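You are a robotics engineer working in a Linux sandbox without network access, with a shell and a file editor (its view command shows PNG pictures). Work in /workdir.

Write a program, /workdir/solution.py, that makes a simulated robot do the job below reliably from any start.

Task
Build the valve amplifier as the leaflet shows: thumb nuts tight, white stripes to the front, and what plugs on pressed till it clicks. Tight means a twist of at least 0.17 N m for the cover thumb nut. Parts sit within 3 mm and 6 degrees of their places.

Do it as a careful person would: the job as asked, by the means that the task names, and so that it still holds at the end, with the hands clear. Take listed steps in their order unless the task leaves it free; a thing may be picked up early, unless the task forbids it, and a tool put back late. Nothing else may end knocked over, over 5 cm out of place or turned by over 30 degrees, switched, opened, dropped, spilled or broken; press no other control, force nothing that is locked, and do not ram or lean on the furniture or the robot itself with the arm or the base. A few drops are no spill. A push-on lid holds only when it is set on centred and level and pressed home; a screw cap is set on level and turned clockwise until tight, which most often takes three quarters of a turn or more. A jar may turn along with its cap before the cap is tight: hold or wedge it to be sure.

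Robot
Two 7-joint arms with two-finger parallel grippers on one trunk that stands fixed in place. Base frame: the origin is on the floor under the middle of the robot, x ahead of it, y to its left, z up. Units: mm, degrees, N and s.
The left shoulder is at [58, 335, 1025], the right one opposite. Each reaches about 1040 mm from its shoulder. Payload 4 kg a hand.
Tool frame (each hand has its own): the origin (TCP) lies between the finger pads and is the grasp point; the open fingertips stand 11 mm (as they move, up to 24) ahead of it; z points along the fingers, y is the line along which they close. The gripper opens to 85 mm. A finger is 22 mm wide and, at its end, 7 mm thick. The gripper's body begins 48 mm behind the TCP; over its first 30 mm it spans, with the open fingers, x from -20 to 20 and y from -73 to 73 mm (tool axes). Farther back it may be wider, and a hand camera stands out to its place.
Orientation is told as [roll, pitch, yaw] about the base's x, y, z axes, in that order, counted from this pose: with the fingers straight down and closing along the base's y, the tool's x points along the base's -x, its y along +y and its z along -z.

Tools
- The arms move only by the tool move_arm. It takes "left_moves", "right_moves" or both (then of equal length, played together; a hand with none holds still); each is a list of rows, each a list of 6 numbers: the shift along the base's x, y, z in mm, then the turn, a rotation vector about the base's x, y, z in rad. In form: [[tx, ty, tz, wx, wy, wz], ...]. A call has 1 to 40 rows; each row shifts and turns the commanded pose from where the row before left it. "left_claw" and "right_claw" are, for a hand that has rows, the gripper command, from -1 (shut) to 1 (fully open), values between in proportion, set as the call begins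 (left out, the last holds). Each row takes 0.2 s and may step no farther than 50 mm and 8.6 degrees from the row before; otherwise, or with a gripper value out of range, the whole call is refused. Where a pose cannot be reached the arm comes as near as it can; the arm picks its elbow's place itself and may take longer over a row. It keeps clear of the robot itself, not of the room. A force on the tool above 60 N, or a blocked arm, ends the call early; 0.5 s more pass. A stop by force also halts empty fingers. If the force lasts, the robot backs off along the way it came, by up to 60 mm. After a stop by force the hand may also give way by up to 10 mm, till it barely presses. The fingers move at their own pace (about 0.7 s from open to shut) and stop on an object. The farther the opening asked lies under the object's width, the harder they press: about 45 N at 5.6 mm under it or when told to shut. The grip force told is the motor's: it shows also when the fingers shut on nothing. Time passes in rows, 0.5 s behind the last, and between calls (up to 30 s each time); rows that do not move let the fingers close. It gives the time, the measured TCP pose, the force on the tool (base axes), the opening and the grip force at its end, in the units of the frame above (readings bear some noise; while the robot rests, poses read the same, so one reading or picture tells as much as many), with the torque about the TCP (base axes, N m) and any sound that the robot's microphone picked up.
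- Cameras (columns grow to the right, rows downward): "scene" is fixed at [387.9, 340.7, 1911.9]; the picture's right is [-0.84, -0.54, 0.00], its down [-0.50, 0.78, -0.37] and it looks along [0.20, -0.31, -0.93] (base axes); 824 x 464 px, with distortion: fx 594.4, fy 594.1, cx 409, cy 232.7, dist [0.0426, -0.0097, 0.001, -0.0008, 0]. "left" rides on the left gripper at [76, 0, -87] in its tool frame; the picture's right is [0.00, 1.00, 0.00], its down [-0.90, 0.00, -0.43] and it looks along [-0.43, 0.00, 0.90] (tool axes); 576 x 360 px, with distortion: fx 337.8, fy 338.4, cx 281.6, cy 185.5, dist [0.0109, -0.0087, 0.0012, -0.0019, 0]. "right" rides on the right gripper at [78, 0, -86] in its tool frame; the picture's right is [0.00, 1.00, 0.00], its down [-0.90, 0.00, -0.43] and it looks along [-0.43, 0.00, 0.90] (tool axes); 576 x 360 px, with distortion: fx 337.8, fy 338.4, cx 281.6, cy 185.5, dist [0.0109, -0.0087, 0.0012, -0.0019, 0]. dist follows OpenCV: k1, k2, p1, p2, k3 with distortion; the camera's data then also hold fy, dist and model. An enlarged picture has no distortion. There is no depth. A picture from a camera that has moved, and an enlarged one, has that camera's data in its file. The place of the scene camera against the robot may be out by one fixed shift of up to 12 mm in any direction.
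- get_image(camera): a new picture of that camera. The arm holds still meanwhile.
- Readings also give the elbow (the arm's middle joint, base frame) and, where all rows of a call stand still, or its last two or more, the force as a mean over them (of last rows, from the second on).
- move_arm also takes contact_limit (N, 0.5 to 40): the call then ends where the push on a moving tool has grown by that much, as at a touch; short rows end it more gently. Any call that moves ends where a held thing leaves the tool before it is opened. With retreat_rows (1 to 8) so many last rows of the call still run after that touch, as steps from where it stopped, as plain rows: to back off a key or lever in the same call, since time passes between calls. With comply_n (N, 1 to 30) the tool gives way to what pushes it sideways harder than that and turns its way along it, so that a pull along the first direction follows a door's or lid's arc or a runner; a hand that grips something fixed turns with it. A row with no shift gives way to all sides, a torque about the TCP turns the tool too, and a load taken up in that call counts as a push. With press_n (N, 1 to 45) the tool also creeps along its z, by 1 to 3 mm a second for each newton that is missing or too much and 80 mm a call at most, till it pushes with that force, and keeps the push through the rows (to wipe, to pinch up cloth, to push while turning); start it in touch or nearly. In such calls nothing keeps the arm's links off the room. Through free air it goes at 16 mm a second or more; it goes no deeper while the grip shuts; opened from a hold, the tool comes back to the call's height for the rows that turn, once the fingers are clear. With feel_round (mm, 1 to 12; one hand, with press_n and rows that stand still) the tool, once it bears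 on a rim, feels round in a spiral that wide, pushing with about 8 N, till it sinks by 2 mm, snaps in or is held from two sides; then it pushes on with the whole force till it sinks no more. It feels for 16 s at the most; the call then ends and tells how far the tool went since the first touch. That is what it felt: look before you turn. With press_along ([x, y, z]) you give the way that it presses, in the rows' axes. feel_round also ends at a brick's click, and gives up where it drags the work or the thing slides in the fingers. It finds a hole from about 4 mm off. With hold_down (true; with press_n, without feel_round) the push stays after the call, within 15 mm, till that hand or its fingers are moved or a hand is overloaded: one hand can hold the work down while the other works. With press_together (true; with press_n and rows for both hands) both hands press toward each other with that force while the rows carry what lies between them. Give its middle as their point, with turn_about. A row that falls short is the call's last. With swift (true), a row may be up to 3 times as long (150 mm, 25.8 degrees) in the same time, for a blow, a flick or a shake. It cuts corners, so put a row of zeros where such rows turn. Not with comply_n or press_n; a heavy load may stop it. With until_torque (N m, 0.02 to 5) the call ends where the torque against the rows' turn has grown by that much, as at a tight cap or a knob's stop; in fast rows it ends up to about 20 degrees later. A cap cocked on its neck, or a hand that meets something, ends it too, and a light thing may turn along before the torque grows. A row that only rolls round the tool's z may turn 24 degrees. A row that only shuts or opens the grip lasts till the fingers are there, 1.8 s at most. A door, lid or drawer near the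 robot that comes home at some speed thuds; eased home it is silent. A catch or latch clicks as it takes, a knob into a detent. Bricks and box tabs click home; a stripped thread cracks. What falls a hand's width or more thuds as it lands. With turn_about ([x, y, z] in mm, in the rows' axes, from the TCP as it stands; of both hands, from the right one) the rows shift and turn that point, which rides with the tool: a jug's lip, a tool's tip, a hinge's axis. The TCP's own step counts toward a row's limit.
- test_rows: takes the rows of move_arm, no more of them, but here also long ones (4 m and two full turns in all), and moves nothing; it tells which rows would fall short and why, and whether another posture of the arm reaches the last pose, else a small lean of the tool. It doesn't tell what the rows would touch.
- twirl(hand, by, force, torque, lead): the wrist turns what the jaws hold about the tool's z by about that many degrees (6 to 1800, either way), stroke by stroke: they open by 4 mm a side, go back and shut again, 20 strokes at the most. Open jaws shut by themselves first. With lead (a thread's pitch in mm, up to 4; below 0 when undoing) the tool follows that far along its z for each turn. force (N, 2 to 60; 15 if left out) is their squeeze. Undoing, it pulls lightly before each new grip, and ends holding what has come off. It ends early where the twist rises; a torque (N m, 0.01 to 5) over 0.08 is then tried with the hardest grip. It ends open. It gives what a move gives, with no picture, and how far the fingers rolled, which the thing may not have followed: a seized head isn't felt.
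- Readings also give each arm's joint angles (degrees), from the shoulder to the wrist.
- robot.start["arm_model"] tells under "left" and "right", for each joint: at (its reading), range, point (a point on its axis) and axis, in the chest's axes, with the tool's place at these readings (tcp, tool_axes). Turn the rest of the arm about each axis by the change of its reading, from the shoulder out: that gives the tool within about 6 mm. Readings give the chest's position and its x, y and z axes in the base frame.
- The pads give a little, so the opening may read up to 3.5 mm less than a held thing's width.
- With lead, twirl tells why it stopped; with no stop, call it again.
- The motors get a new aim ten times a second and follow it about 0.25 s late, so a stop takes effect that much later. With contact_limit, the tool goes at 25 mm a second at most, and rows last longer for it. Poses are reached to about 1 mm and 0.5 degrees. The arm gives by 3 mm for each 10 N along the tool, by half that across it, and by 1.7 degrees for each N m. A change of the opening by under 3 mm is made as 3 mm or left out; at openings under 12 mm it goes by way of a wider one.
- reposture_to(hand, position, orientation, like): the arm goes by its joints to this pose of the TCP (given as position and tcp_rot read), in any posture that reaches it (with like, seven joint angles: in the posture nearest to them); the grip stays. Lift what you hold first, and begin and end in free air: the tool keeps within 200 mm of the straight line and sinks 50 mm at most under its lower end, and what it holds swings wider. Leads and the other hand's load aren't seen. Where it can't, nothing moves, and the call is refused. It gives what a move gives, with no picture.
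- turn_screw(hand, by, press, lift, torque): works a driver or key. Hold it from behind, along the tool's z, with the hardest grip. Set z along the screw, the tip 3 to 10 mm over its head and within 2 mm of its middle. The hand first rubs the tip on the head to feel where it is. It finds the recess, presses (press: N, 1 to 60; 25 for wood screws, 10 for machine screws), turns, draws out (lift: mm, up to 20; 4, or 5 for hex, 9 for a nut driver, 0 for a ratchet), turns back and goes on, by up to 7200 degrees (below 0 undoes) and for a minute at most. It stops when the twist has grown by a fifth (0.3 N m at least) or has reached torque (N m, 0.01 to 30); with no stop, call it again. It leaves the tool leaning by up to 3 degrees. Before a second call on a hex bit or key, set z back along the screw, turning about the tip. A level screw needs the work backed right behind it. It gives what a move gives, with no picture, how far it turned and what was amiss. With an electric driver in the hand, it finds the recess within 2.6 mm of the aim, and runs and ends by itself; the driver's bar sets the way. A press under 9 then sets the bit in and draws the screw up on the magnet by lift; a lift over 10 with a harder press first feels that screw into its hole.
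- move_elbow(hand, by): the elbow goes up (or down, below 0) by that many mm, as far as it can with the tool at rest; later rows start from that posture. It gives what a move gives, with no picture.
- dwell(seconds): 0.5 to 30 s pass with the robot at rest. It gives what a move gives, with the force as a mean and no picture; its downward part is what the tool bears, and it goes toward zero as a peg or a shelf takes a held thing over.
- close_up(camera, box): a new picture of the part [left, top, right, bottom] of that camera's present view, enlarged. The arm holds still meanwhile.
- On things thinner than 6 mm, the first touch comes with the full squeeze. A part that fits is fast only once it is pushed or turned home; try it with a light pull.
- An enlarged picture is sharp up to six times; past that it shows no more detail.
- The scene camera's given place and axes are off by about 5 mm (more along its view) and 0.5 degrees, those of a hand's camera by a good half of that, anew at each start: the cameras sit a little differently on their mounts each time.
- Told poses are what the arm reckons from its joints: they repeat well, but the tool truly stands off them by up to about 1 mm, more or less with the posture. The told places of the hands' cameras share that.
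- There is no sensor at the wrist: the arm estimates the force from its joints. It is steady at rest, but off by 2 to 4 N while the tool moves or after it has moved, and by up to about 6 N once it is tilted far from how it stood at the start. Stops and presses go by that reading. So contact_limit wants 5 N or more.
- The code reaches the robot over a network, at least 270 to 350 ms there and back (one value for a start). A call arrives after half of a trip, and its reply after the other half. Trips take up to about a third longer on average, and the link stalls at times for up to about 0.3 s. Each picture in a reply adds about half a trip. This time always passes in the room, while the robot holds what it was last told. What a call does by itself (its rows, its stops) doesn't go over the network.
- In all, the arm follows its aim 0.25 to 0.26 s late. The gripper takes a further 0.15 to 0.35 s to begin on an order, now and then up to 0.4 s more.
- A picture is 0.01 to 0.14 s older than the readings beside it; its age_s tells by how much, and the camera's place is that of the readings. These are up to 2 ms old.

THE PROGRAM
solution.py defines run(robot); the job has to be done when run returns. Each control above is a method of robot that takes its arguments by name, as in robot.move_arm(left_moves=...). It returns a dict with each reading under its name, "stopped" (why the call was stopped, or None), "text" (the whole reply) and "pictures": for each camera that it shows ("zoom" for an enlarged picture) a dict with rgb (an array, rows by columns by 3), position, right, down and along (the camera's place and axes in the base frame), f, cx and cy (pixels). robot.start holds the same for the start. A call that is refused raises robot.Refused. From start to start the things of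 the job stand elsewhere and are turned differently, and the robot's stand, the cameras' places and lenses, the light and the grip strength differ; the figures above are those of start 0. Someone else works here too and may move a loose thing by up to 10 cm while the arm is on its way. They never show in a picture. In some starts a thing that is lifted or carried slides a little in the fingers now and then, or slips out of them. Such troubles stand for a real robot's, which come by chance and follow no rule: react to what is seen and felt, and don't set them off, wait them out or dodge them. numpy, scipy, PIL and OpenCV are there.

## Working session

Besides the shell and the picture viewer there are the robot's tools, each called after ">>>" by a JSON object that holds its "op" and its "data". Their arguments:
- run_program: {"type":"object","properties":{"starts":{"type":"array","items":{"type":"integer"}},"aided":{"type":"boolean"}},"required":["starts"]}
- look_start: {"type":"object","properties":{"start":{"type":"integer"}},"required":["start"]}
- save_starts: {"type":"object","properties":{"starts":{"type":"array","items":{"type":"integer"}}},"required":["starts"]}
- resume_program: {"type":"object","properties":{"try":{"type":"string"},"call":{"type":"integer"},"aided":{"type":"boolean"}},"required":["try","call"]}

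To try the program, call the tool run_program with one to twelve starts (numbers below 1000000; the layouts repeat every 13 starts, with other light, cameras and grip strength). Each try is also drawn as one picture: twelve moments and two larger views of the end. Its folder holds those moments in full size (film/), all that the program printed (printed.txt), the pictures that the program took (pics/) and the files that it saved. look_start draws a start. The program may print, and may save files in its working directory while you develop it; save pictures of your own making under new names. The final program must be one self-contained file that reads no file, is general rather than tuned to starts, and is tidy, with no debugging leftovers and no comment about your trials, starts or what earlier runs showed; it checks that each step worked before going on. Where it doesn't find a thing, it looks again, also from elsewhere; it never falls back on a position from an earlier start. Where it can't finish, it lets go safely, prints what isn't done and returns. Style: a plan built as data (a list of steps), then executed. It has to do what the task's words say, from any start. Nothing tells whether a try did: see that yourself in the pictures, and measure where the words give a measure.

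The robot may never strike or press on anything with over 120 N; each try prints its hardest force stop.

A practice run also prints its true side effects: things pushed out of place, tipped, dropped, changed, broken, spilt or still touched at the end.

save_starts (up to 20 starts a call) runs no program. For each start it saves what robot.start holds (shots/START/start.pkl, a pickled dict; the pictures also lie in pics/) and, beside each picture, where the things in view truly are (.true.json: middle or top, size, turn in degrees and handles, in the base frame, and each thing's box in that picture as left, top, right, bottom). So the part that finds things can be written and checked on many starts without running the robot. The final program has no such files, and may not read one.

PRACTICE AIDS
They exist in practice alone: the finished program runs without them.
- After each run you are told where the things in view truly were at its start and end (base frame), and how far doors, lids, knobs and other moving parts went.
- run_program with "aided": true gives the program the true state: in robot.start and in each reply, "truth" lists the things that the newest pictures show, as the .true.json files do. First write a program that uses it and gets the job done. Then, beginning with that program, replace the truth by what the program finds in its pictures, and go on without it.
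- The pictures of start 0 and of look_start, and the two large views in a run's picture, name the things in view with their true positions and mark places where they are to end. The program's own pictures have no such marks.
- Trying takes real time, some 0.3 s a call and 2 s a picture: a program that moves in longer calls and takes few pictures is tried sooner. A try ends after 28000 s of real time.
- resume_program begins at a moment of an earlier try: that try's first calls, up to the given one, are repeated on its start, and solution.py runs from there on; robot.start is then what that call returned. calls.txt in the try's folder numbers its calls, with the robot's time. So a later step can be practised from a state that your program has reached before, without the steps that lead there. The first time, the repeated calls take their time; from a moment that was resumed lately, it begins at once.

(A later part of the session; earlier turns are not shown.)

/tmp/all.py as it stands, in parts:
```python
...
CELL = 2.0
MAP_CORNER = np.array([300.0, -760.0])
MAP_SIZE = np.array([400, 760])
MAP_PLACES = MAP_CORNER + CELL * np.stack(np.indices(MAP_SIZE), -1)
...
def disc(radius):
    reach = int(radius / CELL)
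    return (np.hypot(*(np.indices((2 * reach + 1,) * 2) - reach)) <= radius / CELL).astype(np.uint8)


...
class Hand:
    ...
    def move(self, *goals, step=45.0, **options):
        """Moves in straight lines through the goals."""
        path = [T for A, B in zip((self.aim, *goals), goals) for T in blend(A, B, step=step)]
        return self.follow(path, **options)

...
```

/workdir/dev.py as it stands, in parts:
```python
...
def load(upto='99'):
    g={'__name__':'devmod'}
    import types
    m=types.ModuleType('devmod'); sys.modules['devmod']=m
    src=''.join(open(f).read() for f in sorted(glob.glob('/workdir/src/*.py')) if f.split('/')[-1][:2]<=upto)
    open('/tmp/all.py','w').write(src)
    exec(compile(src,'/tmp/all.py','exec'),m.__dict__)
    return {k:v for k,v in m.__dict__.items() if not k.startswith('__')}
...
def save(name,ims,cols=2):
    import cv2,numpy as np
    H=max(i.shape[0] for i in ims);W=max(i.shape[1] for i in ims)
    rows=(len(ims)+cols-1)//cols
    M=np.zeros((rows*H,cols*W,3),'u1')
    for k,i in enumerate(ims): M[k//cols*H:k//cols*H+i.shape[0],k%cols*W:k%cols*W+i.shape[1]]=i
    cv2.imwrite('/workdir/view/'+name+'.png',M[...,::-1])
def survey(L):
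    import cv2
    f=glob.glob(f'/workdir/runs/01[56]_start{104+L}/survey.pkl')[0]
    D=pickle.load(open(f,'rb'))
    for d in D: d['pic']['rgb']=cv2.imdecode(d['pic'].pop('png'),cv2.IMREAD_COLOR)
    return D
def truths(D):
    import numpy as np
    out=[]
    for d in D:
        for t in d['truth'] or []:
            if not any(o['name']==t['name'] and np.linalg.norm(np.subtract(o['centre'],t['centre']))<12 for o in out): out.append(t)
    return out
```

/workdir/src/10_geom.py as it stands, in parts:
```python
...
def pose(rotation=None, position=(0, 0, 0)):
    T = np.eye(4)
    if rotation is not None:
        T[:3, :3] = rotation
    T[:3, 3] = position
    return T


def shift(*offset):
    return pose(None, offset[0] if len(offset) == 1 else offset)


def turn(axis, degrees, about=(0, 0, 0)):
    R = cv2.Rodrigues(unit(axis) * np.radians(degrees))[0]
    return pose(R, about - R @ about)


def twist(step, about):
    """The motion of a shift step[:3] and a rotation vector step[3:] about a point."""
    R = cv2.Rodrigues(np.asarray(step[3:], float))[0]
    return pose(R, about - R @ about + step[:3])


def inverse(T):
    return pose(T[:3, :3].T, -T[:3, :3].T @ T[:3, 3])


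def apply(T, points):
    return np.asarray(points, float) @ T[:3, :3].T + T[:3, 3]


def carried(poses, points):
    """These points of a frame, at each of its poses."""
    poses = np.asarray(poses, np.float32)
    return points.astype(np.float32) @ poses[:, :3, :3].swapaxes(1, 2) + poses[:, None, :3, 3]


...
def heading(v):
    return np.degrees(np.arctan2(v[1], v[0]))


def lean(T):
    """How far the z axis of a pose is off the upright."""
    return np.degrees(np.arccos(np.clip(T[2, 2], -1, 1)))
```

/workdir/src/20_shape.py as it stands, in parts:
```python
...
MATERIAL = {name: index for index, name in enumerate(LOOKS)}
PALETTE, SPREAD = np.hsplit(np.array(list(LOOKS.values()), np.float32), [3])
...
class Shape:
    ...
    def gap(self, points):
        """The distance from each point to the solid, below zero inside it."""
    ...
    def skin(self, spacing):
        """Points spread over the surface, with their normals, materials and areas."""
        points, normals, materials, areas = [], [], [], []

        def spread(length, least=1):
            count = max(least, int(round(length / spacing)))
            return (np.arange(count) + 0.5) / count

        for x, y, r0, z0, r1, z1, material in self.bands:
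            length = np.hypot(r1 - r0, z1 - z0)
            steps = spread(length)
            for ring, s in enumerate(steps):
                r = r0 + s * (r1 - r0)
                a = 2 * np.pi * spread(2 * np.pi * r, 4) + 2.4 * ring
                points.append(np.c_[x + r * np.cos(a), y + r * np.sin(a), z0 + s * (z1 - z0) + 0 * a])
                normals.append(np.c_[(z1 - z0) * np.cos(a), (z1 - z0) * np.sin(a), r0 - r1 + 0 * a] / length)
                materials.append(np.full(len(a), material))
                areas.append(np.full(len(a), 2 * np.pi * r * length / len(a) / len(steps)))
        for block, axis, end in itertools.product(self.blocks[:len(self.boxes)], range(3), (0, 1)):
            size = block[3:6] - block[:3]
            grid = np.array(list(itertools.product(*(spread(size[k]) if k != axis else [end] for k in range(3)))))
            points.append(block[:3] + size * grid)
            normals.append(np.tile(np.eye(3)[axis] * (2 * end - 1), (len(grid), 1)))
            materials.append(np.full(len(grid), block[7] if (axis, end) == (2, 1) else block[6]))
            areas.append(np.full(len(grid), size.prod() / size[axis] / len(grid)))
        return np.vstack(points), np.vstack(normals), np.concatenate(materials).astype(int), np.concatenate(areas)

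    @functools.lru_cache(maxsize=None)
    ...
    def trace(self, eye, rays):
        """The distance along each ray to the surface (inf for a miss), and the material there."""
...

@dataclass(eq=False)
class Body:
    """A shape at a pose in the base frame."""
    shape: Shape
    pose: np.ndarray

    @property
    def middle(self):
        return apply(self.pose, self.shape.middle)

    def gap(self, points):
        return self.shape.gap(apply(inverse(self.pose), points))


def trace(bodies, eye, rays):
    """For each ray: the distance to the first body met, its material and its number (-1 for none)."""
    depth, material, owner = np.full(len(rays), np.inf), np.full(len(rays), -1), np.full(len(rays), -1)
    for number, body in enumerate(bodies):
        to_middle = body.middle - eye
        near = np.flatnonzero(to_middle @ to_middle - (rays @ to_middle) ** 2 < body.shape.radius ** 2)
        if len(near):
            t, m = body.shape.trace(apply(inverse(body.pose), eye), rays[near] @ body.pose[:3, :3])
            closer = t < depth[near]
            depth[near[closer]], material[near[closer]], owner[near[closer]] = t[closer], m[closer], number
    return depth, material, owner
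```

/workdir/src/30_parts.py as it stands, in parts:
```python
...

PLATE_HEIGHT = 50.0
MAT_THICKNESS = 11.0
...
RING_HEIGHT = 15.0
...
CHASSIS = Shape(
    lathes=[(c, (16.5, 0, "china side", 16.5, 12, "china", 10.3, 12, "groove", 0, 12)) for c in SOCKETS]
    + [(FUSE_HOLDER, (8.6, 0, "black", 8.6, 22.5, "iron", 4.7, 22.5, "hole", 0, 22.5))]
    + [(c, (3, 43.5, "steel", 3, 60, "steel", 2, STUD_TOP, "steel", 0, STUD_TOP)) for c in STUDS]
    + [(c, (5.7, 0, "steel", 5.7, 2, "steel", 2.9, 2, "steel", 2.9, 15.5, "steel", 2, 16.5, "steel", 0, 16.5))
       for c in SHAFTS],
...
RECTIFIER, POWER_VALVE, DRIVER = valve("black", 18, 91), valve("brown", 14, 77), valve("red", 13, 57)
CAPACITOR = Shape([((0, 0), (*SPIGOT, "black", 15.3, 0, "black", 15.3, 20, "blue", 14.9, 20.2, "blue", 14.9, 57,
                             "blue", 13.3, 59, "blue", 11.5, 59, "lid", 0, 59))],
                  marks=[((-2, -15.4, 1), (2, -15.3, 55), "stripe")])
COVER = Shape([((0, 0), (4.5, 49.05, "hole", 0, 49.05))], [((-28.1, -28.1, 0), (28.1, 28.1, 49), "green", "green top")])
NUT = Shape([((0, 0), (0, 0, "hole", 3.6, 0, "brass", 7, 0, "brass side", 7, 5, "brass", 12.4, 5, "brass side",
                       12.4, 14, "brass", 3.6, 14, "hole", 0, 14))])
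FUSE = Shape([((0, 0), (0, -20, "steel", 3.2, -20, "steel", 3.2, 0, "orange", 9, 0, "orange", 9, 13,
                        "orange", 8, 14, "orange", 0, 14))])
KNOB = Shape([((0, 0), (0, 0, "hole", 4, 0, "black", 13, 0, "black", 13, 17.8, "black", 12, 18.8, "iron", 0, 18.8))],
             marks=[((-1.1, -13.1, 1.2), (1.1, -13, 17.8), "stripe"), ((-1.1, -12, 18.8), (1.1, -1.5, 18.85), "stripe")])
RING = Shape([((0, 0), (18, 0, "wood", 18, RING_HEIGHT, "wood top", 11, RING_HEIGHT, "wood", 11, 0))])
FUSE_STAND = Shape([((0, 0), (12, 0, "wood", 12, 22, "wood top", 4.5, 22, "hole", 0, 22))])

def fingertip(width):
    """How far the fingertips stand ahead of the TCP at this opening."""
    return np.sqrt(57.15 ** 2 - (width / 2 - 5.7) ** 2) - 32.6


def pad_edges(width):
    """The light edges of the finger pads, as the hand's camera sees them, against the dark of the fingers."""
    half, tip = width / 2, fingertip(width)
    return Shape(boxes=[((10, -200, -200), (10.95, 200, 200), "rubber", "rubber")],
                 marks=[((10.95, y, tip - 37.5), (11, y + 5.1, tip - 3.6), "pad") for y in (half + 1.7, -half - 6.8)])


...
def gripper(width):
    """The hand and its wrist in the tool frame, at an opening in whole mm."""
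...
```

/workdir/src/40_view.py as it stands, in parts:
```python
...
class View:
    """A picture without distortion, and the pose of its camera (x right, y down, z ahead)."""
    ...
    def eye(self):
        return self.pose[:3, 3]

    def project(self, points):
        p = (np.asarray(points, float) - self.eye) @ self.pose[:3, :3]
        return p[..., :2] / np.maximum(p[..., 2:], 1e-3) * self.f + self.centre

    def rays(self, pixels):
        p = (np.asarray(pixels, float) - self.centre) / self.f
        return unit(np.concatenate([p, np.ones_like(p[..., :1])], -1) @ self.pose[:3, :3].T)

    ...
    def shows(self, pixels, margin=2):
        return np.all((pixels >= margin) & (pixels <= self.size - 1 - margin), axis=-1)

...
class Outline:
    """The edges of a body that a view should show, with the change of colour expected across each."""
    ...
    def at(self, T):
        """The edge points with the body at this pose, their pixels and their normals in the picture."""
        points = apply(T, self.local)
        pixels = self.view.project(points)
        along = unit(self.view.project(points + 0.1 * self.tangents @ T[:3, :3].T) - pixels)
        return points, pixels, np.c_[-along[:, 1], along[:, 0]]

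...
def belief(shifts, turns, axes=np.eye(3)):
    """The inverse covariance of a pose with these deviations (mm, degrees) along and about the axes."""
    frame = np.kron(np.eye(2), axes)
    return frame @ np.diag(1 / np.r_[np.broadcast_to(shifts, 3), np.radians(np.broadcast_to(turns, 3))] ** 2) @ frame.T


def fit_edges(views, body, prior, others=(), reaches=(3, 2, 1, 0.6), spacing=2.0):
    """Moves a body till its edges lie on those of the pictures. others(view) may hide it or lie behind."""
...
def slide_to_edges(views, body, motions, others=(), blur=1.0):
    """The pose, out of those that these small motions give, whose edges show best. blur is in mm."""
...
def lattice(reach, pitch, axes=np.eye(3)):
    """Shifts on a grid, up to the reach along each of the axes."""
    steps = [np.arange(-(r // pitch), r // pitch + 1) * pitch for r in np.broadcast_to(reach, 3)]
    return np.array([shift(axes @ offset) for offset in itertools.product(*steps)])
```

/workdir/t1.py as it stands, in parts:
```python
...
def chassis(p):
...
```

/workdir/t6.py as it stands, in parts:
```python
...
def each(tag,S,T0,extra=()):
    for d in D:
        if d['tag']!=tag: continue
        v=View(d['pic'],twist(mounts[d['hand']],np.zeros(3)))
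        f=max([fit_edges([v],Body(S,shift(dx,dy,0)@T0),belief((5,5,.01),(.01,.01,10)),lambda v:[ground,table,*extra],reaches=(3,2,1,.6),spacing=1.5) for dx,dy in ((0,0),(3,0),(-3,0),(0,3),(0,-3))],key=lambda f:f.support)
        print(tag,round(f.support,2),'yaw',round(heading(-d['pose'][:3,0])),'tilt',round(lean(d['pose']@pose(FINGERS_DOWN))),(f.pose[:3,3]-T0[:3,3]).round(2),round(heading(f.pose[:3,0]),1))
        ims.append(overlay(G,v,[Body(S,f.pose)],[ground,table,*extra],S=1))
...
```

```bash
cd /workdir; python3 - <<'E'
s=open('src/30_parts.py').read()
s=s.replace('''((10, -200, -200), (10.95, 200, 200), "rubber", "rubber")''','''((10, -200, -200), (10.7, 200, 200), "rubber", "rubber")''').replace('''((10.95, y, tip - 37.5), (11, y + 5.1, tip - 3.6), "pad")''','''((10.7, y, tip - 38), (10.75, y + 5.1, tip - 4.1), "pad")''')
s=s.replace('''

def fingertip(width):''','''

@dataclass(eq=False)
class Kind:
    """A kind of thing: its shape, how many the kit has, and the ways in which it comes to rest."""
    name: str
    shape: Shape
    count: int
    radius: float  # of the drum on which it lies on its side
    plug: bool = False  # stands upright only in a ring
    striped: bool = False

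    def rests(self):
        """Its poses on level ground, with its middle over the origin."""
        middle = shift(0, 0, -self.shape.middle[2])
        half = (self.shape.high[2] - self.shape.low[2]) / 2
        if self.shape is COVER:
            return [shift(0, 0, half) @ turn(Z, yaw) @ middle for yaw in range(0, 90, 15)]
        lying = [shift(0, 0, self.radius) @ turn(Z, yaw) @ turn(Y, 90) @ middle for yaw in range(0, 360, 15)]
        if self.plug:
            return [shift(0, 0, RING_HEIGHT), *lying]
        if self.shape is FUSE:
            return [shift(0, 0, half) @ turn(Y, 180) @ middle, *lying]
        return [np.eye(4), *lying] if self.radius else [np.eye(4)]


KINDS = {kind.name: kind for kind in (
    Kind("cover", COVER, 2, 28.1), Kind("thumb nut", NUT, 2, 12.2), Kind("fuse carrier", FUSE, 1, 9),
    Kind("capacitor", CAPACITOR, 2, 15.1, plug=True, striped=True),
    Kind("rectifier", RECTIFIER, 1, 17.5, plug=True, striped=True),
    Kind("power valve", POWER_VALVE, 4, 15, plug=True, striped=True),
    Kind("driver valve", DRIVER, 2, 15, plug=True, striped=True), Kind("knob", KNOB, 3, 13, striped=True),
    Kind("ring", RING, 9, 0), Kind("fuse stand", FUSE_STAND, 1, 0))}


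def fingertip(width):''')
s=s.replace('PLATE_HEIGHT = 50.0','TABLE_HEIGHT = 750.0  # about; the chassis tells it more closely\nPLATE_HEIGHT = 50.0')
open('src/30_parts.py','w').write(s)
s=open('src/20_shape.py').read()
s=s.replace('''        return np.vstack(points), np.vstack(normals), np.concatenate(materials).astype(int), np.concatenate(areas)
''','''        points, normals = np.vstack(points), np.vstack(normals)
        bare = np.ones(len(points), bool) if not (self.boxes and self.lathes) else self.gap(points + normals) > -0.5
        return points[bare], normals[bare], np.concatenate(materials).astype(int)[bare], np.concatenate(areas)[bare]
''')
open('src/20_shape.py','w').write(s)
E
cat > src/53_find.py <<'E'


# ---------------------------------------------------------------------------
# Finding things by their colours
# ---------------------------------------------------------------------------

def tones(rgb):
    """Brightness and two hues, on a scale on which they vary evenly."""
    r, g, b = np.moveaxis(np.log(np.maximum(rgb, 0) + 25), -1, 0)
    return np.stack([(r + g + b) / 3, r - g, g - b], -1)


def likelihoods(rgb):
    """For each material, the log-likelihood that a pixel shows it."""
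    seen, spreads = tones(rgb), SPREAD[:, [0, 1, 1]]
    return np.stack([-np.log(spread).sum() - 3.5 * np.log1p(np.sum(((seen - tone) / spread) ** 2, -1) / 4)
                     for tone, spread in zip(tones(PALETTE), spreads)]).clip(-2.5)


class Evidence:
    """What the pixels of a view look like, against what is so far believed to be in each."""

    def __init__(self, view, hand=()):
        self.view, self.eye = view, view.eye.astype(np.float32)
        rgb = view.rgb[::2, ::2]
        self.size = np.array(rgb.shape[1::-1])
        for _ in range(2):  # the mat sets the exposure and the colour balance
            self.odds = likelihoods(rgb)
            mat = self.odds[MATERIAL["mat"]] > np.maximum(self.odds[[MATERIAL["table"], MATERIAL["plate"]]].max(0), 1)
            if mat.mean() > 0.03:
                rgb = rgb * PALETTE[MATERIAL["mat"]] / np.median(rgb[mat], axis=0)
        self.odds = likelihoods(rgb)
        self.rays = view.rays(2 * np.moveaxis(np.indices(self.size[::-1])[::-1], 0, -1))
        self.believed = self.odds[[MATERIAL["mat"], MATERIAL["table"]]].max(0)
        self.depth = np.full(self.believed.shape, 5000, np.float32)
        for body in hand:
            self.explain(body)
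        self.depth[ndimage.binary_dilation(self.depth < 5000, iterations=3)] = 0

    def locate(self, points):
        """The flat index of the pixel of each point, and whether the view holds it."""
        p = (points - self.eye) @ self.view.pose[:3, :3].astype(np.float32)
        scale = np.float32(self.view.f / 2) / np.maximum(p[..., 2], 1)
        u, v = ((p[..., k] * scale + np.float32(self.view.centre[k] / 2 + 1.5)).astype(np.int32) - 1 for k in (0, 1))
        inside = (u >= 0) & (u < self.size[0]) & (v >= 0) & (v < self.size[1])
        return (v * self.size[0] + u) * inside, inside

    def explain(self, body):
        """Takes the body as found."""
        depth, material, _ = trace([body], self.view.eye, self.rays.reshape(-1, 3))
        rows, columns = np.unravel_index(np.flatnonzero(depth < self.depth.ravel()), self.depth.shape)
        self.depth[rows, columns] = depth.reshape(self.depth.shape)[rows, columns]
        self.believed[rows, columns] = self.odds[material.reshape(self.depth.shape)[rows, columns], rows, columns]

    def gain(self, shape, poses, spacing):
        """For each pose: how much better a shape there explains the view (log-likelihood by mm2)."""
        gains = np.zeros(len(poses), np.float32)
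        near = np.flatnonzero(self.view.shows(self.view.project(poses[:, :3, 3]), -40))
        points, normals, materials, areas = shape.skin(spacing)
        for chunk in np.array_split(near, 1 + len(near) * len(points) // 300000):
            places = carried(poses[chunk], points)
            index, inside = self.locate(places)
            to_eye = np.einsum("kij,ki->kj", poses[chunk, :3, :3], self.eye - poses[chunk, :3, 3])
            span = np.sqrt(np.einsum("knj,knj->kn", places - self.eye, places - self.eye))
            facing = (to_eye @ normals.T - np.sum(points * normals, 1)) / span
            weight = np.maximum(facing, 0) * areas * (inside & (span < self.depth.ravel()[index] + 2))
            odds = self.odds.reshape(len(self.odds), -1)[materials, index] - self.believed.ravel()[index]
            gains[chunk] = np.sum(weight * odds, 1)
        return gains


def total_gain(evidence, shape, poses, spacing):
    return sum(one.gain(shape, np.asarray(poses), spacing) for one in evidence)


def climb(evidence, body, spacing, steps):
    """Moves a body uphill in its gain, by steps of (shift, lift, yaw, tilt). Gives its pose and its gain."""
    T = body.pose
    for step in steps:
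        sizes = np.r_[step[0], step[0], step[1], np.radians([step[3], step[3], step[2]])]
        moves = [move for move in np.vstack([np.diag(sizes), -np.diag(sizes)]) if move.any()]
        for _ in range(5):
            poses = [T] + [twist(move, apply(T, body.shape.middle)) @ T for move in moves]
            gains = total_gain(evidence, body.shape, poses, spacing)
            if gains[1:].max() <= gains[0]:
                break
            T = poses[gains.argmax()]
    return T, gains.max()


def seen_as(evidence, materials, height):
    """For each view and each cell of the map at this height: its likeness to these materials, and whether it shows."""
    places = np.dstack([MAP_PLACES, np.broadcast_to(height, MAP_SIZE)]).astype(np.float32)
    odds, shown = [], []
    for one in evidence:
        index, inside = one.locate(places)
        odds.append(np.stack([one.odds[MATERIAL[name]].ravel()[index] for name in materials]))
        shown.append(inside & (one.depth.ravel()[index] > 0))
    return np.stack(odds, 1), np.stack(shown)


def opened(mask, radius):
    return cv2.morphologyEx(mask.astype(np.uint8), cv2.MORPH_OPEN, disc(radius)) > 0


def find_chassis(evidence, table):
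    """The fit of the chassis in these views, or None."""
    height = table + MAT_THICKNESS + PLATE_HEIGHT
    (plate, mat), shown = seen_as(evidence, ("plate", "mat"), height)
    votes = np.sum(shown * np.where(plate > np.maximum(mat, 2), 1, -1), 0) > 0
    crowd = cv2.GaussianBlur(votes.astype(np.float32), (0, 0), 70 / CELL)
    middle = np.r_[MAP_PLACES.reshape(-1, 2)[crowd.argmax()], height]
    poses = np.array([offset @ shift(middle) @ turn(Z, yaw) for offset in lattice((45, 45, 0), 15)
                      for yaw in range(0, 180, 6)])
    start = poses[total_gain(evidence, CHASSIS, poses, 22).argmax()]
    views, fits = [one.view for one in evidence], []
    for T in (start, start @ turn(Z, 180)):
        T, _ = climb(evidence, Body(CHASSIS, T), 9, [(8, 0, 3, 0), (4, 4, 1.5, 0), (2, 2, 0.7, 0)])
        fits.append(fit_edges(views, Body(CHASSIS, T), belief((6, 6, 6), (0.02, 0.02, 3)), reaches=(4, 2.5, 1.5), spacing=5))
    best = max(fits, key=lambda fit: fit.support)
    return best if best.support > 0.4 else None


@dataclass
class Ground:
    """The table top, as maps."""
    table: float  # its height
    mat: np.ndarray  # where the mat lies
    known: np.ndarray  # where it is table or mat, and not floor or clutter

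    @property
    def height(self):
        return (self.table + MAT_THICKNESS * self.mat).astype(np.float32)


def find_ground(evidence, chassis):
    table = chassis.pose[2, 3] - PLATE_HEIGHT - MAT_THICKNESS
    (mat, wood, plate), shown = seen_as(evidence, ("mat", "table", "plate"), table + MAT_THICKNESS)
    is_mat, is_wood = shown & (mat > np.maximum.reduce([wood, plate, 0 * mat + 2.5])), shown & (wood > np.maximum(mat, 1))
    labels, count = ndimage.label(opened(is_mat.sum(0) > is_wood.sum(0), 10))
    sizes = np.bincount(labels.ravel())[1:]
    places = MAP_PLACES[np.isin(labels, 1 + np.flatnonzero(sizes > 0.2 * sizes.max()))]
    corners = (cv2.boxPoints(cv2.minAreaRect(places.astype(np.float32))) - MAP_CORNER) / CELL
    on_mat = cv2.fillConvexPoly(np.zeros(MAP_SIZE, np.uint8), np.rint(corners[:, ::-1]).astype(np.int32), 1) > 0
    bare = opened(is_wood.any(0), 4) | on_mat
    return Ground(table, on_mat, ~opened(~bare, 42))
E
cat > t13.py <<'E'
from dev import *
G=load(); globals().update(G)
np.set_printoptions(precision=2,suppress=True,linewidth=200)
def views(L,tags='AB'):
    D=survey(L); out=[]
    for n in ('left','right'):
        ds=[d for d in D if d['cam']==n]; ms=[inverse(d['pose'])@View(d['pic']).told for d in ds]
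        m=pose(Rotation.from_matrix([x[:3,:3] for x in ms]).mean().as_matrix(),np.mean([x[:3,3] for x in ms],0))
        d=[d for d in ds if d['tag']=='finger'][2]; v=View(d['pic']); v.pose=m; S=pad_edges(d['width'])
        T=slide_to_edges([v],Body(S,np.eye(4)),lattice((8,8,11),1.5,m[:3,:3]),blur=1.0)
        f=fit_edges([v],Body(S,T),belief(4,.001),reaches=(1.5,1,.5,.5),spacing=1)
        corr=inverse(m)@inverse(f.pose)@m
        for d in ds:
            if d['tag'] in tags:
                v=View(d['pic'],corr); v.hand=Body(gripper(40),v.told@inverse(m)); out.append(v)
    return out,truths(D)
if __name__=='__main__':
  ims=[]
  for L in range(13):
    V,tr=views(L); t=time.time()
    E=[Evidence(v,[v.hand]) for v in V]; t1=time.time()
    f=find_chassis(E,750); t2=time.time()
    g=find_ground(E,f); t3=time.time()
    p=MAP_PLACES[g.mat]
    print(L,f.pose[:3,3],round(heading(f.pose[:3,0]),2),round(f.support,2),[t['centre'][:2]+[t['yaw']] for t in tr if 'chassis' in t['name']],p.min(0),p.max(0),np.diff([t,t1,t2,t3]))
    ims.append((np.dstack([g.mat,g.known,g.known])*200).astype('u1')[::-1,::-1][::2,::2])
  save('a',ims,4)
E
python3 t13.py
```

```text
0 [633.67 -67.38 809.41] -91.51 0.72 [[634.0, -67.0, -92.0]] [ 534. -466.] [870. 326.] [3.46 1.17 0.08]
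1 [700.54 -20.65 811.39] -90.32 0.57 [[700.0, -20.0, -90.0]] [ 510. -418.] [884. 484.] [3.4  1.26 0.08]
2 [702.66 -20.55 808.25] -89.97 0.69 [[700.0, -20.0, -90.0]] [ 532. -418.] [868. 470.] [3.36 1.33 0.07]
3 [699.71  29.55 811.86] -89.94 0.64 [[700.0, 30.0, -90.0]] [ 532. -368.] [864. 426.] [3.48 1.32 0.07]
4 [698.39 -19.31 812.46] -89.83 0.72 [[700.0, -20.0, -90.0]] [ 512. -414.] [918. 588.] [3.64 1.24 0.1 ]
5 [699.03 -21.34 808.68] -90.48 0.66 [[700.0, -20.0, -90.0]] [ 530. -418.] [866. 376.] [3.57 1.33 0.09]
6 [701.02 -20.57 808.44] -90.02 0.63 [[700.0, -20.0, -90.0]] [ 532. -418.] [870. 376.] [3.52 1.32 0.09]
7 [699.76 -20.39 808.55] -89.87 0.7 [[700.0, -20.0, -90.0]] [ 478. -436.] [950. 574.] [3.56 1.27 0.08]
8 [627.94  27.07 810.95] 83.82 0.63 [[629.0, 27.0, 84.0]] [ 530. -366.] [866. 432.] [3.53 1.26 0.09]
9 [700.31 -19.29 810.31] -89.95 0.83 [[700.0, -20.0, -90.0]] [ 510. -418.] [872. 492.] [3.47 1.33 0.09]
10 [675.64 -48.22 809.08] -178.05 0.63 [[675.0, -48.0, -178.0]] [ 530. -416.] [868. 380.] [3.41 1.76 0.09]
11 [701.44 -22.3  809.16] -90.17 0.68 [[700.0, -20.0, -90.0]] [ 524. -416.] [944. 584.] [3.48 1.53 0.08]
12 [701.44  30.31 811.45] -90.08 0.63 [[700.0, 30.0, -90.0]] [ 438. -394.] [952. 646.] [3.83 1.44 0.1 ]
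```

```bash
cd /workdir; cat >> src/53_find.py <<'E'


@dataclass(eq=False)
class Thing(Body):
    kind: Kind = None
    gain: float = 0.0


def seeds(evidence, ground, floor):
    """Spots on the table at which the views see something that they don't explain."""
    places = np.dstack([MAP_PLACES, floor + 8])[::2, ::2].astype(np.float32)
    votes = np.zeros(places.shape[:2], np.float32)
    for one in evidence:
        index, inside = one.locate(places)
        strange = (one.odds.max(0) - one.believed > 1.5).ravel()[index]
        votes += inside * (np.linalg.norm(places - one.eye, axis=2) < one.depth.ravel()[index]) * (2.0 * strange - 1)
    busy = cv2.GaussianBlur((votes > 0).astype(np.float32), (0, 0), 2.2) > 0.22
    return (places - 8 * Z)[busy & ground.known[::2, ::2] & (np.indices(busy.shape).sum(0) % 2 == 0)]


def clashes(body, others):
    """Whether a body lies well inside one of the others."""
    points = apply(body.pose, body.shape.skin(6)[0])
    near = [other for other in others if other.shape is not RING or not body.kind.plug or lean(body.pose) > 30]
    return any(np.mean(other.gap(points) < -3) > 0.12 for other in near
               if np.linalg.norm(other.middle - body.middle) < other.shape.radius + body.shape.radius)


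def find_things(evidence, ground, known, wanted):
    """The loose things that best explain the views, up to the wanted number of each kind."""
    for one, body in itertools.product(evidence, known):
        one.explain(body)
    floor = ground.height
    spots = seeds(evidence, ground, floor)
    wanted, pools, found = dict(wanted), {}, []
    for kind in wanted:
        rests = np.array(kind.rests(), np.float32)
        poses = np.tile(rests, (len(spots), 1, 1, 1))
        poses[..., :3, 3] += spots[:, None]
        gains = total_gain(evidence, kind.shape, poses.reshape(-1, 4, 4), kind.shape.radius / 2.2).reshape(len(spots), -1)
        best = np.zeros(gains.shape, bool)
        best[np.arange(len(spots)), gains.argmax(1)] = best[:, 0] = True
        pools[kind] = poses[best & (gains > 0)]
    while True:
        offers = []
        for kind in [kind for kind in wanted if wanted[kind] > 0 and len(pools[kind])]:
            gains = total_gain(evidence, kind.shape, pools[kind], kind.shape.radius / 4)
            keep = np.argsort(-gains)[:np.sum(gains > 0.3 * least_gain(kind))]
            pools[kind] = pools[kind][keep]
            offers += [(gains[keep[0]], kind)] if len(keep) else []
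        if not offers:
            return found
        rivals = []
        for gain, kind in sorted(offers, key=lambda offer: -offer[0])[:3]:
            T, gain = climb(evidence, Body(kind.shape, pools[kind][0].astype(float)), kind.shape.radius / 8,
                            [(3, 0, 8, 0), (1.5, 2, 4, 0 if kind.plug or not kind.radius else 6), (0.8, 1, 2, 0)])
            rivals.append(Thing(kind.shape, T, kind, gain))
        thing = max(rivals, key=lambda rival: rival.gain)
        kind = thing.kind
        if thing.gain > least_gain(kind) and not clashes(thing, [*known, *found]):
            news = [thing]
            if kind.plug and lean(thing.pose) < 30:
                news.append(Thing(RING, shift(*thing.pose[:2, 3], ground.table + MAT_THICKNESS), KINDS["ring"]))
            for new in news:
                found.append(new)
                wanted[new.kind] = wanted.get(new.kind, 0) - 1
                for one in evidence:
                    one.explain(new)
        pools[kind] = pools[kind][np.linalg.norm(pools[kind][:, :3, 3] - pools[kind][0, :3, 3], axis=1) > 8]


def least_gain(kind):
    return 2.0 * kind.shape.radius ** 2
E
cat > t14.py <<'E'
from t13 import *
import sys
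def draw(V,things,idx=(0,2,4,7)):
    out=[]
    for v in [V[i] for i in idx]:
        im=np.clip(v.rgb,0,255).astype('u1').copy()
        for t in things:
            o=Outline(v,t,[x for x in things if x is not t],1.5)
            for p in o.at(t.pose)[1] if len(o.local)>1 else []: cv2.circle(im,tuple((p*16).astype(int)),6,(0,255,0),-1,cv2.LINE_AA,4)
            p=v.project(t.middle)
            if t.kind.name!='ring' and v.shows(p): cv2.putText(im,t.kind.name[:3],tuple((p+[-12,-16]).astype(int)),0,.4,(0,255,255),1,cv2.LINE_AA)
        out.append(im)
    return out
NAMES={'transformer cover':'cover','rectifier valve':'rectifier','filter capacitor':'capacitor','cover thumb nut':'thumb nut','pointer knob':'knob'}
def check(found,tr):
    msg=[]
    for t in tr:
        n=NAMES.get(t['name'],t['name'])
        if n not in KINDS: continue
        c=[f for f in found if f.kind.name==n]
        d=[np.linalg.norm(f.middle-t['centre']) for f in c]
        if not c or min(d)>7 or abs(lean(c[np.argmin(d)].pose)-t['tilt'])>15: msg.append(f"MISS {n} {t['centre']} T{t['tilt']:.0f} d={min(d,default=0):.0f}")
    return msg
if __name__=='__main__':
  for L in map(int,sys.argv[1:]):
    V,tr=views(L); t=time.time()
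    E=[Evidence(v,[v.hand]) for v in V]
    f=find_chassis(E,750); ch=Body(CHASSIS,f.pose); g=find_ground(E,ch); t1=time.time()
    found=find_things(E,g,[ch],{k:k.count for k in KINDS.values()}); t2=time.time()
    print(L,round(t2-t1,1),check(found,tr),' '.join(f"{x.kind.name[:3]}{'L'*int(lean(x.pose)>45)}:{x.gain/x.shape.radius**2:.0f}" for x in found if x.gain))
    pickle.dump([(x.kind.name,x.pose) for x in found]+[('chassis',ch.pose)],open(f'data/found{L}.pkl','wb'))
    save(f'f{L}',draw(V,found),4)
E
export OMP_NUM_THREADS=1 OPENBLAS_NUM_THREADS=1; (python3 t14.py 0 1 2 3 4 5 6 > /tmp/a & python3 t14.py 7 8 9 10 11 12 > /tmp/b; wait); cat /tmp/a /tmp/b
```

```text
0 7.2 ['MISS power valve [575.0, 215.0, 808.0] T0 d=106', 'MISS driver valve [575.0, 145.0, 798.0] T0 d=110'] cov:49 cov:35 cap:20 rec:7 cap:11 pow:8 kno:34 pow:5 pow:6 powL:5 thu:33 driL:6 thu:29 kno:17 rin:11 kno:17 dri:4 rin:7 fus:4 fusL:3
1 7.4 ['MISS power valve [575.0, 265.0, 808.0] T0 d=106', 'MISS driver valve [575.0, 195.0, 798.0] T0 d=71', 'MISS fuse carrier [813.0, -491.0, 759.0] T90 d=446'] cov:49 cov:35 cap:16 rec:8 cap:11 pow:6 pow:5 pow:6 powL:6 kno:28 thu:33 thu:28 rin:12 dri:4 dri:5 kno:16 kno:12 fus:7 fusL:6
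2 8.3 ['MISS capacitor [712.0, 218.0, 776.0] T91 d=29', 'MISS thumb nut [686.0, -314.0, 768.0] T0 d=9', 'MISS fuse carrier [630.0, -393.0, 770.0] T90 d=8', 'MISS knob [543.0, -116.0, 770.0] T0 d=359'] cov:54 cov:50 rec:10 capL:14 cap:12 pow:7 pow:7 pow:6 thu:37 pow:5 kno:28 thu:28 dri:6 dri:6 kno:17 kno:17 fus:8 fusL:7 rin:3
3 6.4 ['MISS rectifier [735.0, 385.0, 815.0] T0 d=392', 'MISS power valve [655.0, 385.0, 808.0] T0 d=82', 'MISS driver valve [575.0, 245.0, 798.0] T0 d=108'] cov:64 cov:32 capL:24 cap:14 recL:5 kno:35 thu:40 pow:6 kno:30 kno:31 pow:5 pow:5 pow:5 thu:30 rin:12 dri:4 driL:6 rin:6 rin:8 fusL:10 fus:8
4 9.3 ['MISS rectifier [735.0, 335.0, 815.0] T0 d=529', 'MISS power valve [575.0, 265.0, 808.0] T0 d=106', 'MISS driver valve [575.0, 195.0, 798.0] T0 d=71', 'MISS driver valve [655.0, 265.0, 798.0] T0 d=83', 'MISS knob [725.0, -210.0, 770.0] T0 d=80'] cov:45 cov:26 recL:9 cap:15 pow:9 cap:11 pow:6 pow:6 pow:6 thu:33 thu:29 driL:5 dri:5 rin:11 kno:18 kno:16 rin:7 knoL:10 fusL:9 fus:7
5 7.2 ['MISS fuse carrier [631.0, -404.0, 770.0] T90 d=664'] cov:53 cov:26 capL:20 cap:16 rec:8 kno:37 pow:6 pow:6 knoL:31 thu:35 pow:5 pow:5 thu:29 dri:5 rin:12 kno:18 dri:4 fus:8 fusL:4
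6 7.2 ['MISS cover [810.0, -431.0, 783.0] T13 d=11', 'MISS driver valve [575.0, 195.0, 798.0] T0 d=109', 'MISS capacitor [711.0, 168.0, 776.0] T91 d=8'] cov:52 cov:26 capL:16 rec:8 capL:14 pow:6 kno:37 kno:37 pow:6 powL:6 thu:35 thu:35 pow:4 rin:13 kno:20 dri:5 driL:5 rin:7 fusL:8 fus:8 rin:3 rin:6
7 11.4 ['MISS cover [781.0, -432.0, 782.0] T13 d=14', 'MISS rectifier [735.0, 335.0, 815.0] T0 d=531', 'MISS power valve [575.0, 265.0, 808.0] T0 d=106', 'MISS driver valve [575.0, 195.0, 798.0] T0 d=335', 'MISS driver valve [655.0, 265.0, 798.0] T0 d=271', 'MISS capacitor [605.0, 477.0, 765.0] T91 d=9', 'MISS knob [731.0, -241.0, 770.0] T0 d=6'] cov:26 cov:25 recL:9 capL:17 pow:8 kno:35 pow:6 capL:8 thu:38 knoL:32 pow:6 pow:6 thu:30 driL:6 driL:5 rin:13 knoL:17 rin:9 rin:9 fusL:12 rin:7 rin:7 fus:9
8 8.4 ['MISS rectifier [735.0, 385.0, 815.0] T0 d=542', 'MISS power valve [575.0, 315.0, 808.0] T0 d=106', 'MISS power valve [655.0, 385.0, 808.0] T0 d=81', 'MISS driver valve [575.0, 245.0, 798.0] T0 d=106'] cov:47 cov:45 recL:9 cap:12 pow:8 powL:7 capL:9 pow:6 pow:7 kno:33 driL:8 thu:37 thu:35 kno:29 dri:5 kno:20 rin:9 rin:10 fusL:11 fus:5
9 8.5 ['MISS cover [745.0, -438.0, 781.0] T12 d=11', 'MISS driver valve [575.0, 195.0, 798.0] T0 d=108', 'MISS fuse carrier [616.0, -429.0, 759.0] T90 d=671'] cov:44 cov:26 rec:10 capL:17 pow:9 pow:7 pow:7 pow:6 capL:9 kno:32 thu:33 dri:6 driL:6 thu:26 kno:19 rin:8 knoL:12 rin:7 rin:4 fusL:5 fus:4
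10 6.8 ['MISS power valve [575.0, 265.0, 808.0] T0 d=108', 'MISS driver valve [575.0, 195.0, 798.0] T0 d=108'] cov:47 cov:31 capL:24 capL:22 rec:9 kno:36 pow:6 pow:6 pow:6 thu:38 kno:32 kno:29 thu:33 powL:4 rin:11 dri:5 driL:7 rin:8 rin:7 fusL:8 rin:4 fus:5
11 11.9 ['MISS power valve [575.0, 265.0, 808.0] T0 d=69', 'MISS power valve [735.0, 265.0, 808.0] T0 d=105', 'MISS driver valve [575.0, 195.0, 798.0] T0 d=416', 'MISS driver valve [655.0, 265.0, 798.0] T0 d=408', 'MISS capacitor [575.0, 335.0, 799.0] T0 d=248', 'MISS thumb nut [690.0, -303.0, 768.0] T0 d=5', 'MISS fuse carrier [605.0, -417.0, 764.0] T111 d=5'] cov:40 cov:23 capL:17 rec:5 pow:6 kno:30 thu:33 kno:25 powL:4 knoL:21 thuL:27 pow:4 rin:12 rin:8 pow:4 driL:3 driL:3 rin:7 rin:6 rin:6 fusL:5 fus:5 capL:2
12 10.0 ['MISS rectifier [735.0, 385.0, 815.0] T0 d=118', 'MISS power valve [655.0, 385.0, 808.0] T0 d=85', 'MISS power valve [706.0, 296.0, 776.0] T91 d=78', 'MISS driver valve [655.0, 315.0, 798.0] T0 d=108', 'MISS capacitor [522.0, 505.0, 765.0] T93 d=14'] cov:53 cov:32 cap:13 recL:5 kno:35 kno:31 pow:5 thu:34 thu:35 powL:5 pow:5 kno:24 pow:4 capL:5 rin:11 rin:8 rin:7 dri:3 driL:3 rin:7 fusL:10 fus:6
```

```bash
cd /workdir; cat > t15.py <<'E'
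from t13 import *
ims=[]
for L in (6,12,2,7,9,11,8):
    V,tr=views(L,['part'])
    ims+=[cv2.resize(np.clip(v.rgb,0,255).astype('u1')[:,100:476],None,fx=.95,fy=.95) for v in V]
save('a',ims[:24],6)
E
python3 t15.py
```

```text
(no output)
```

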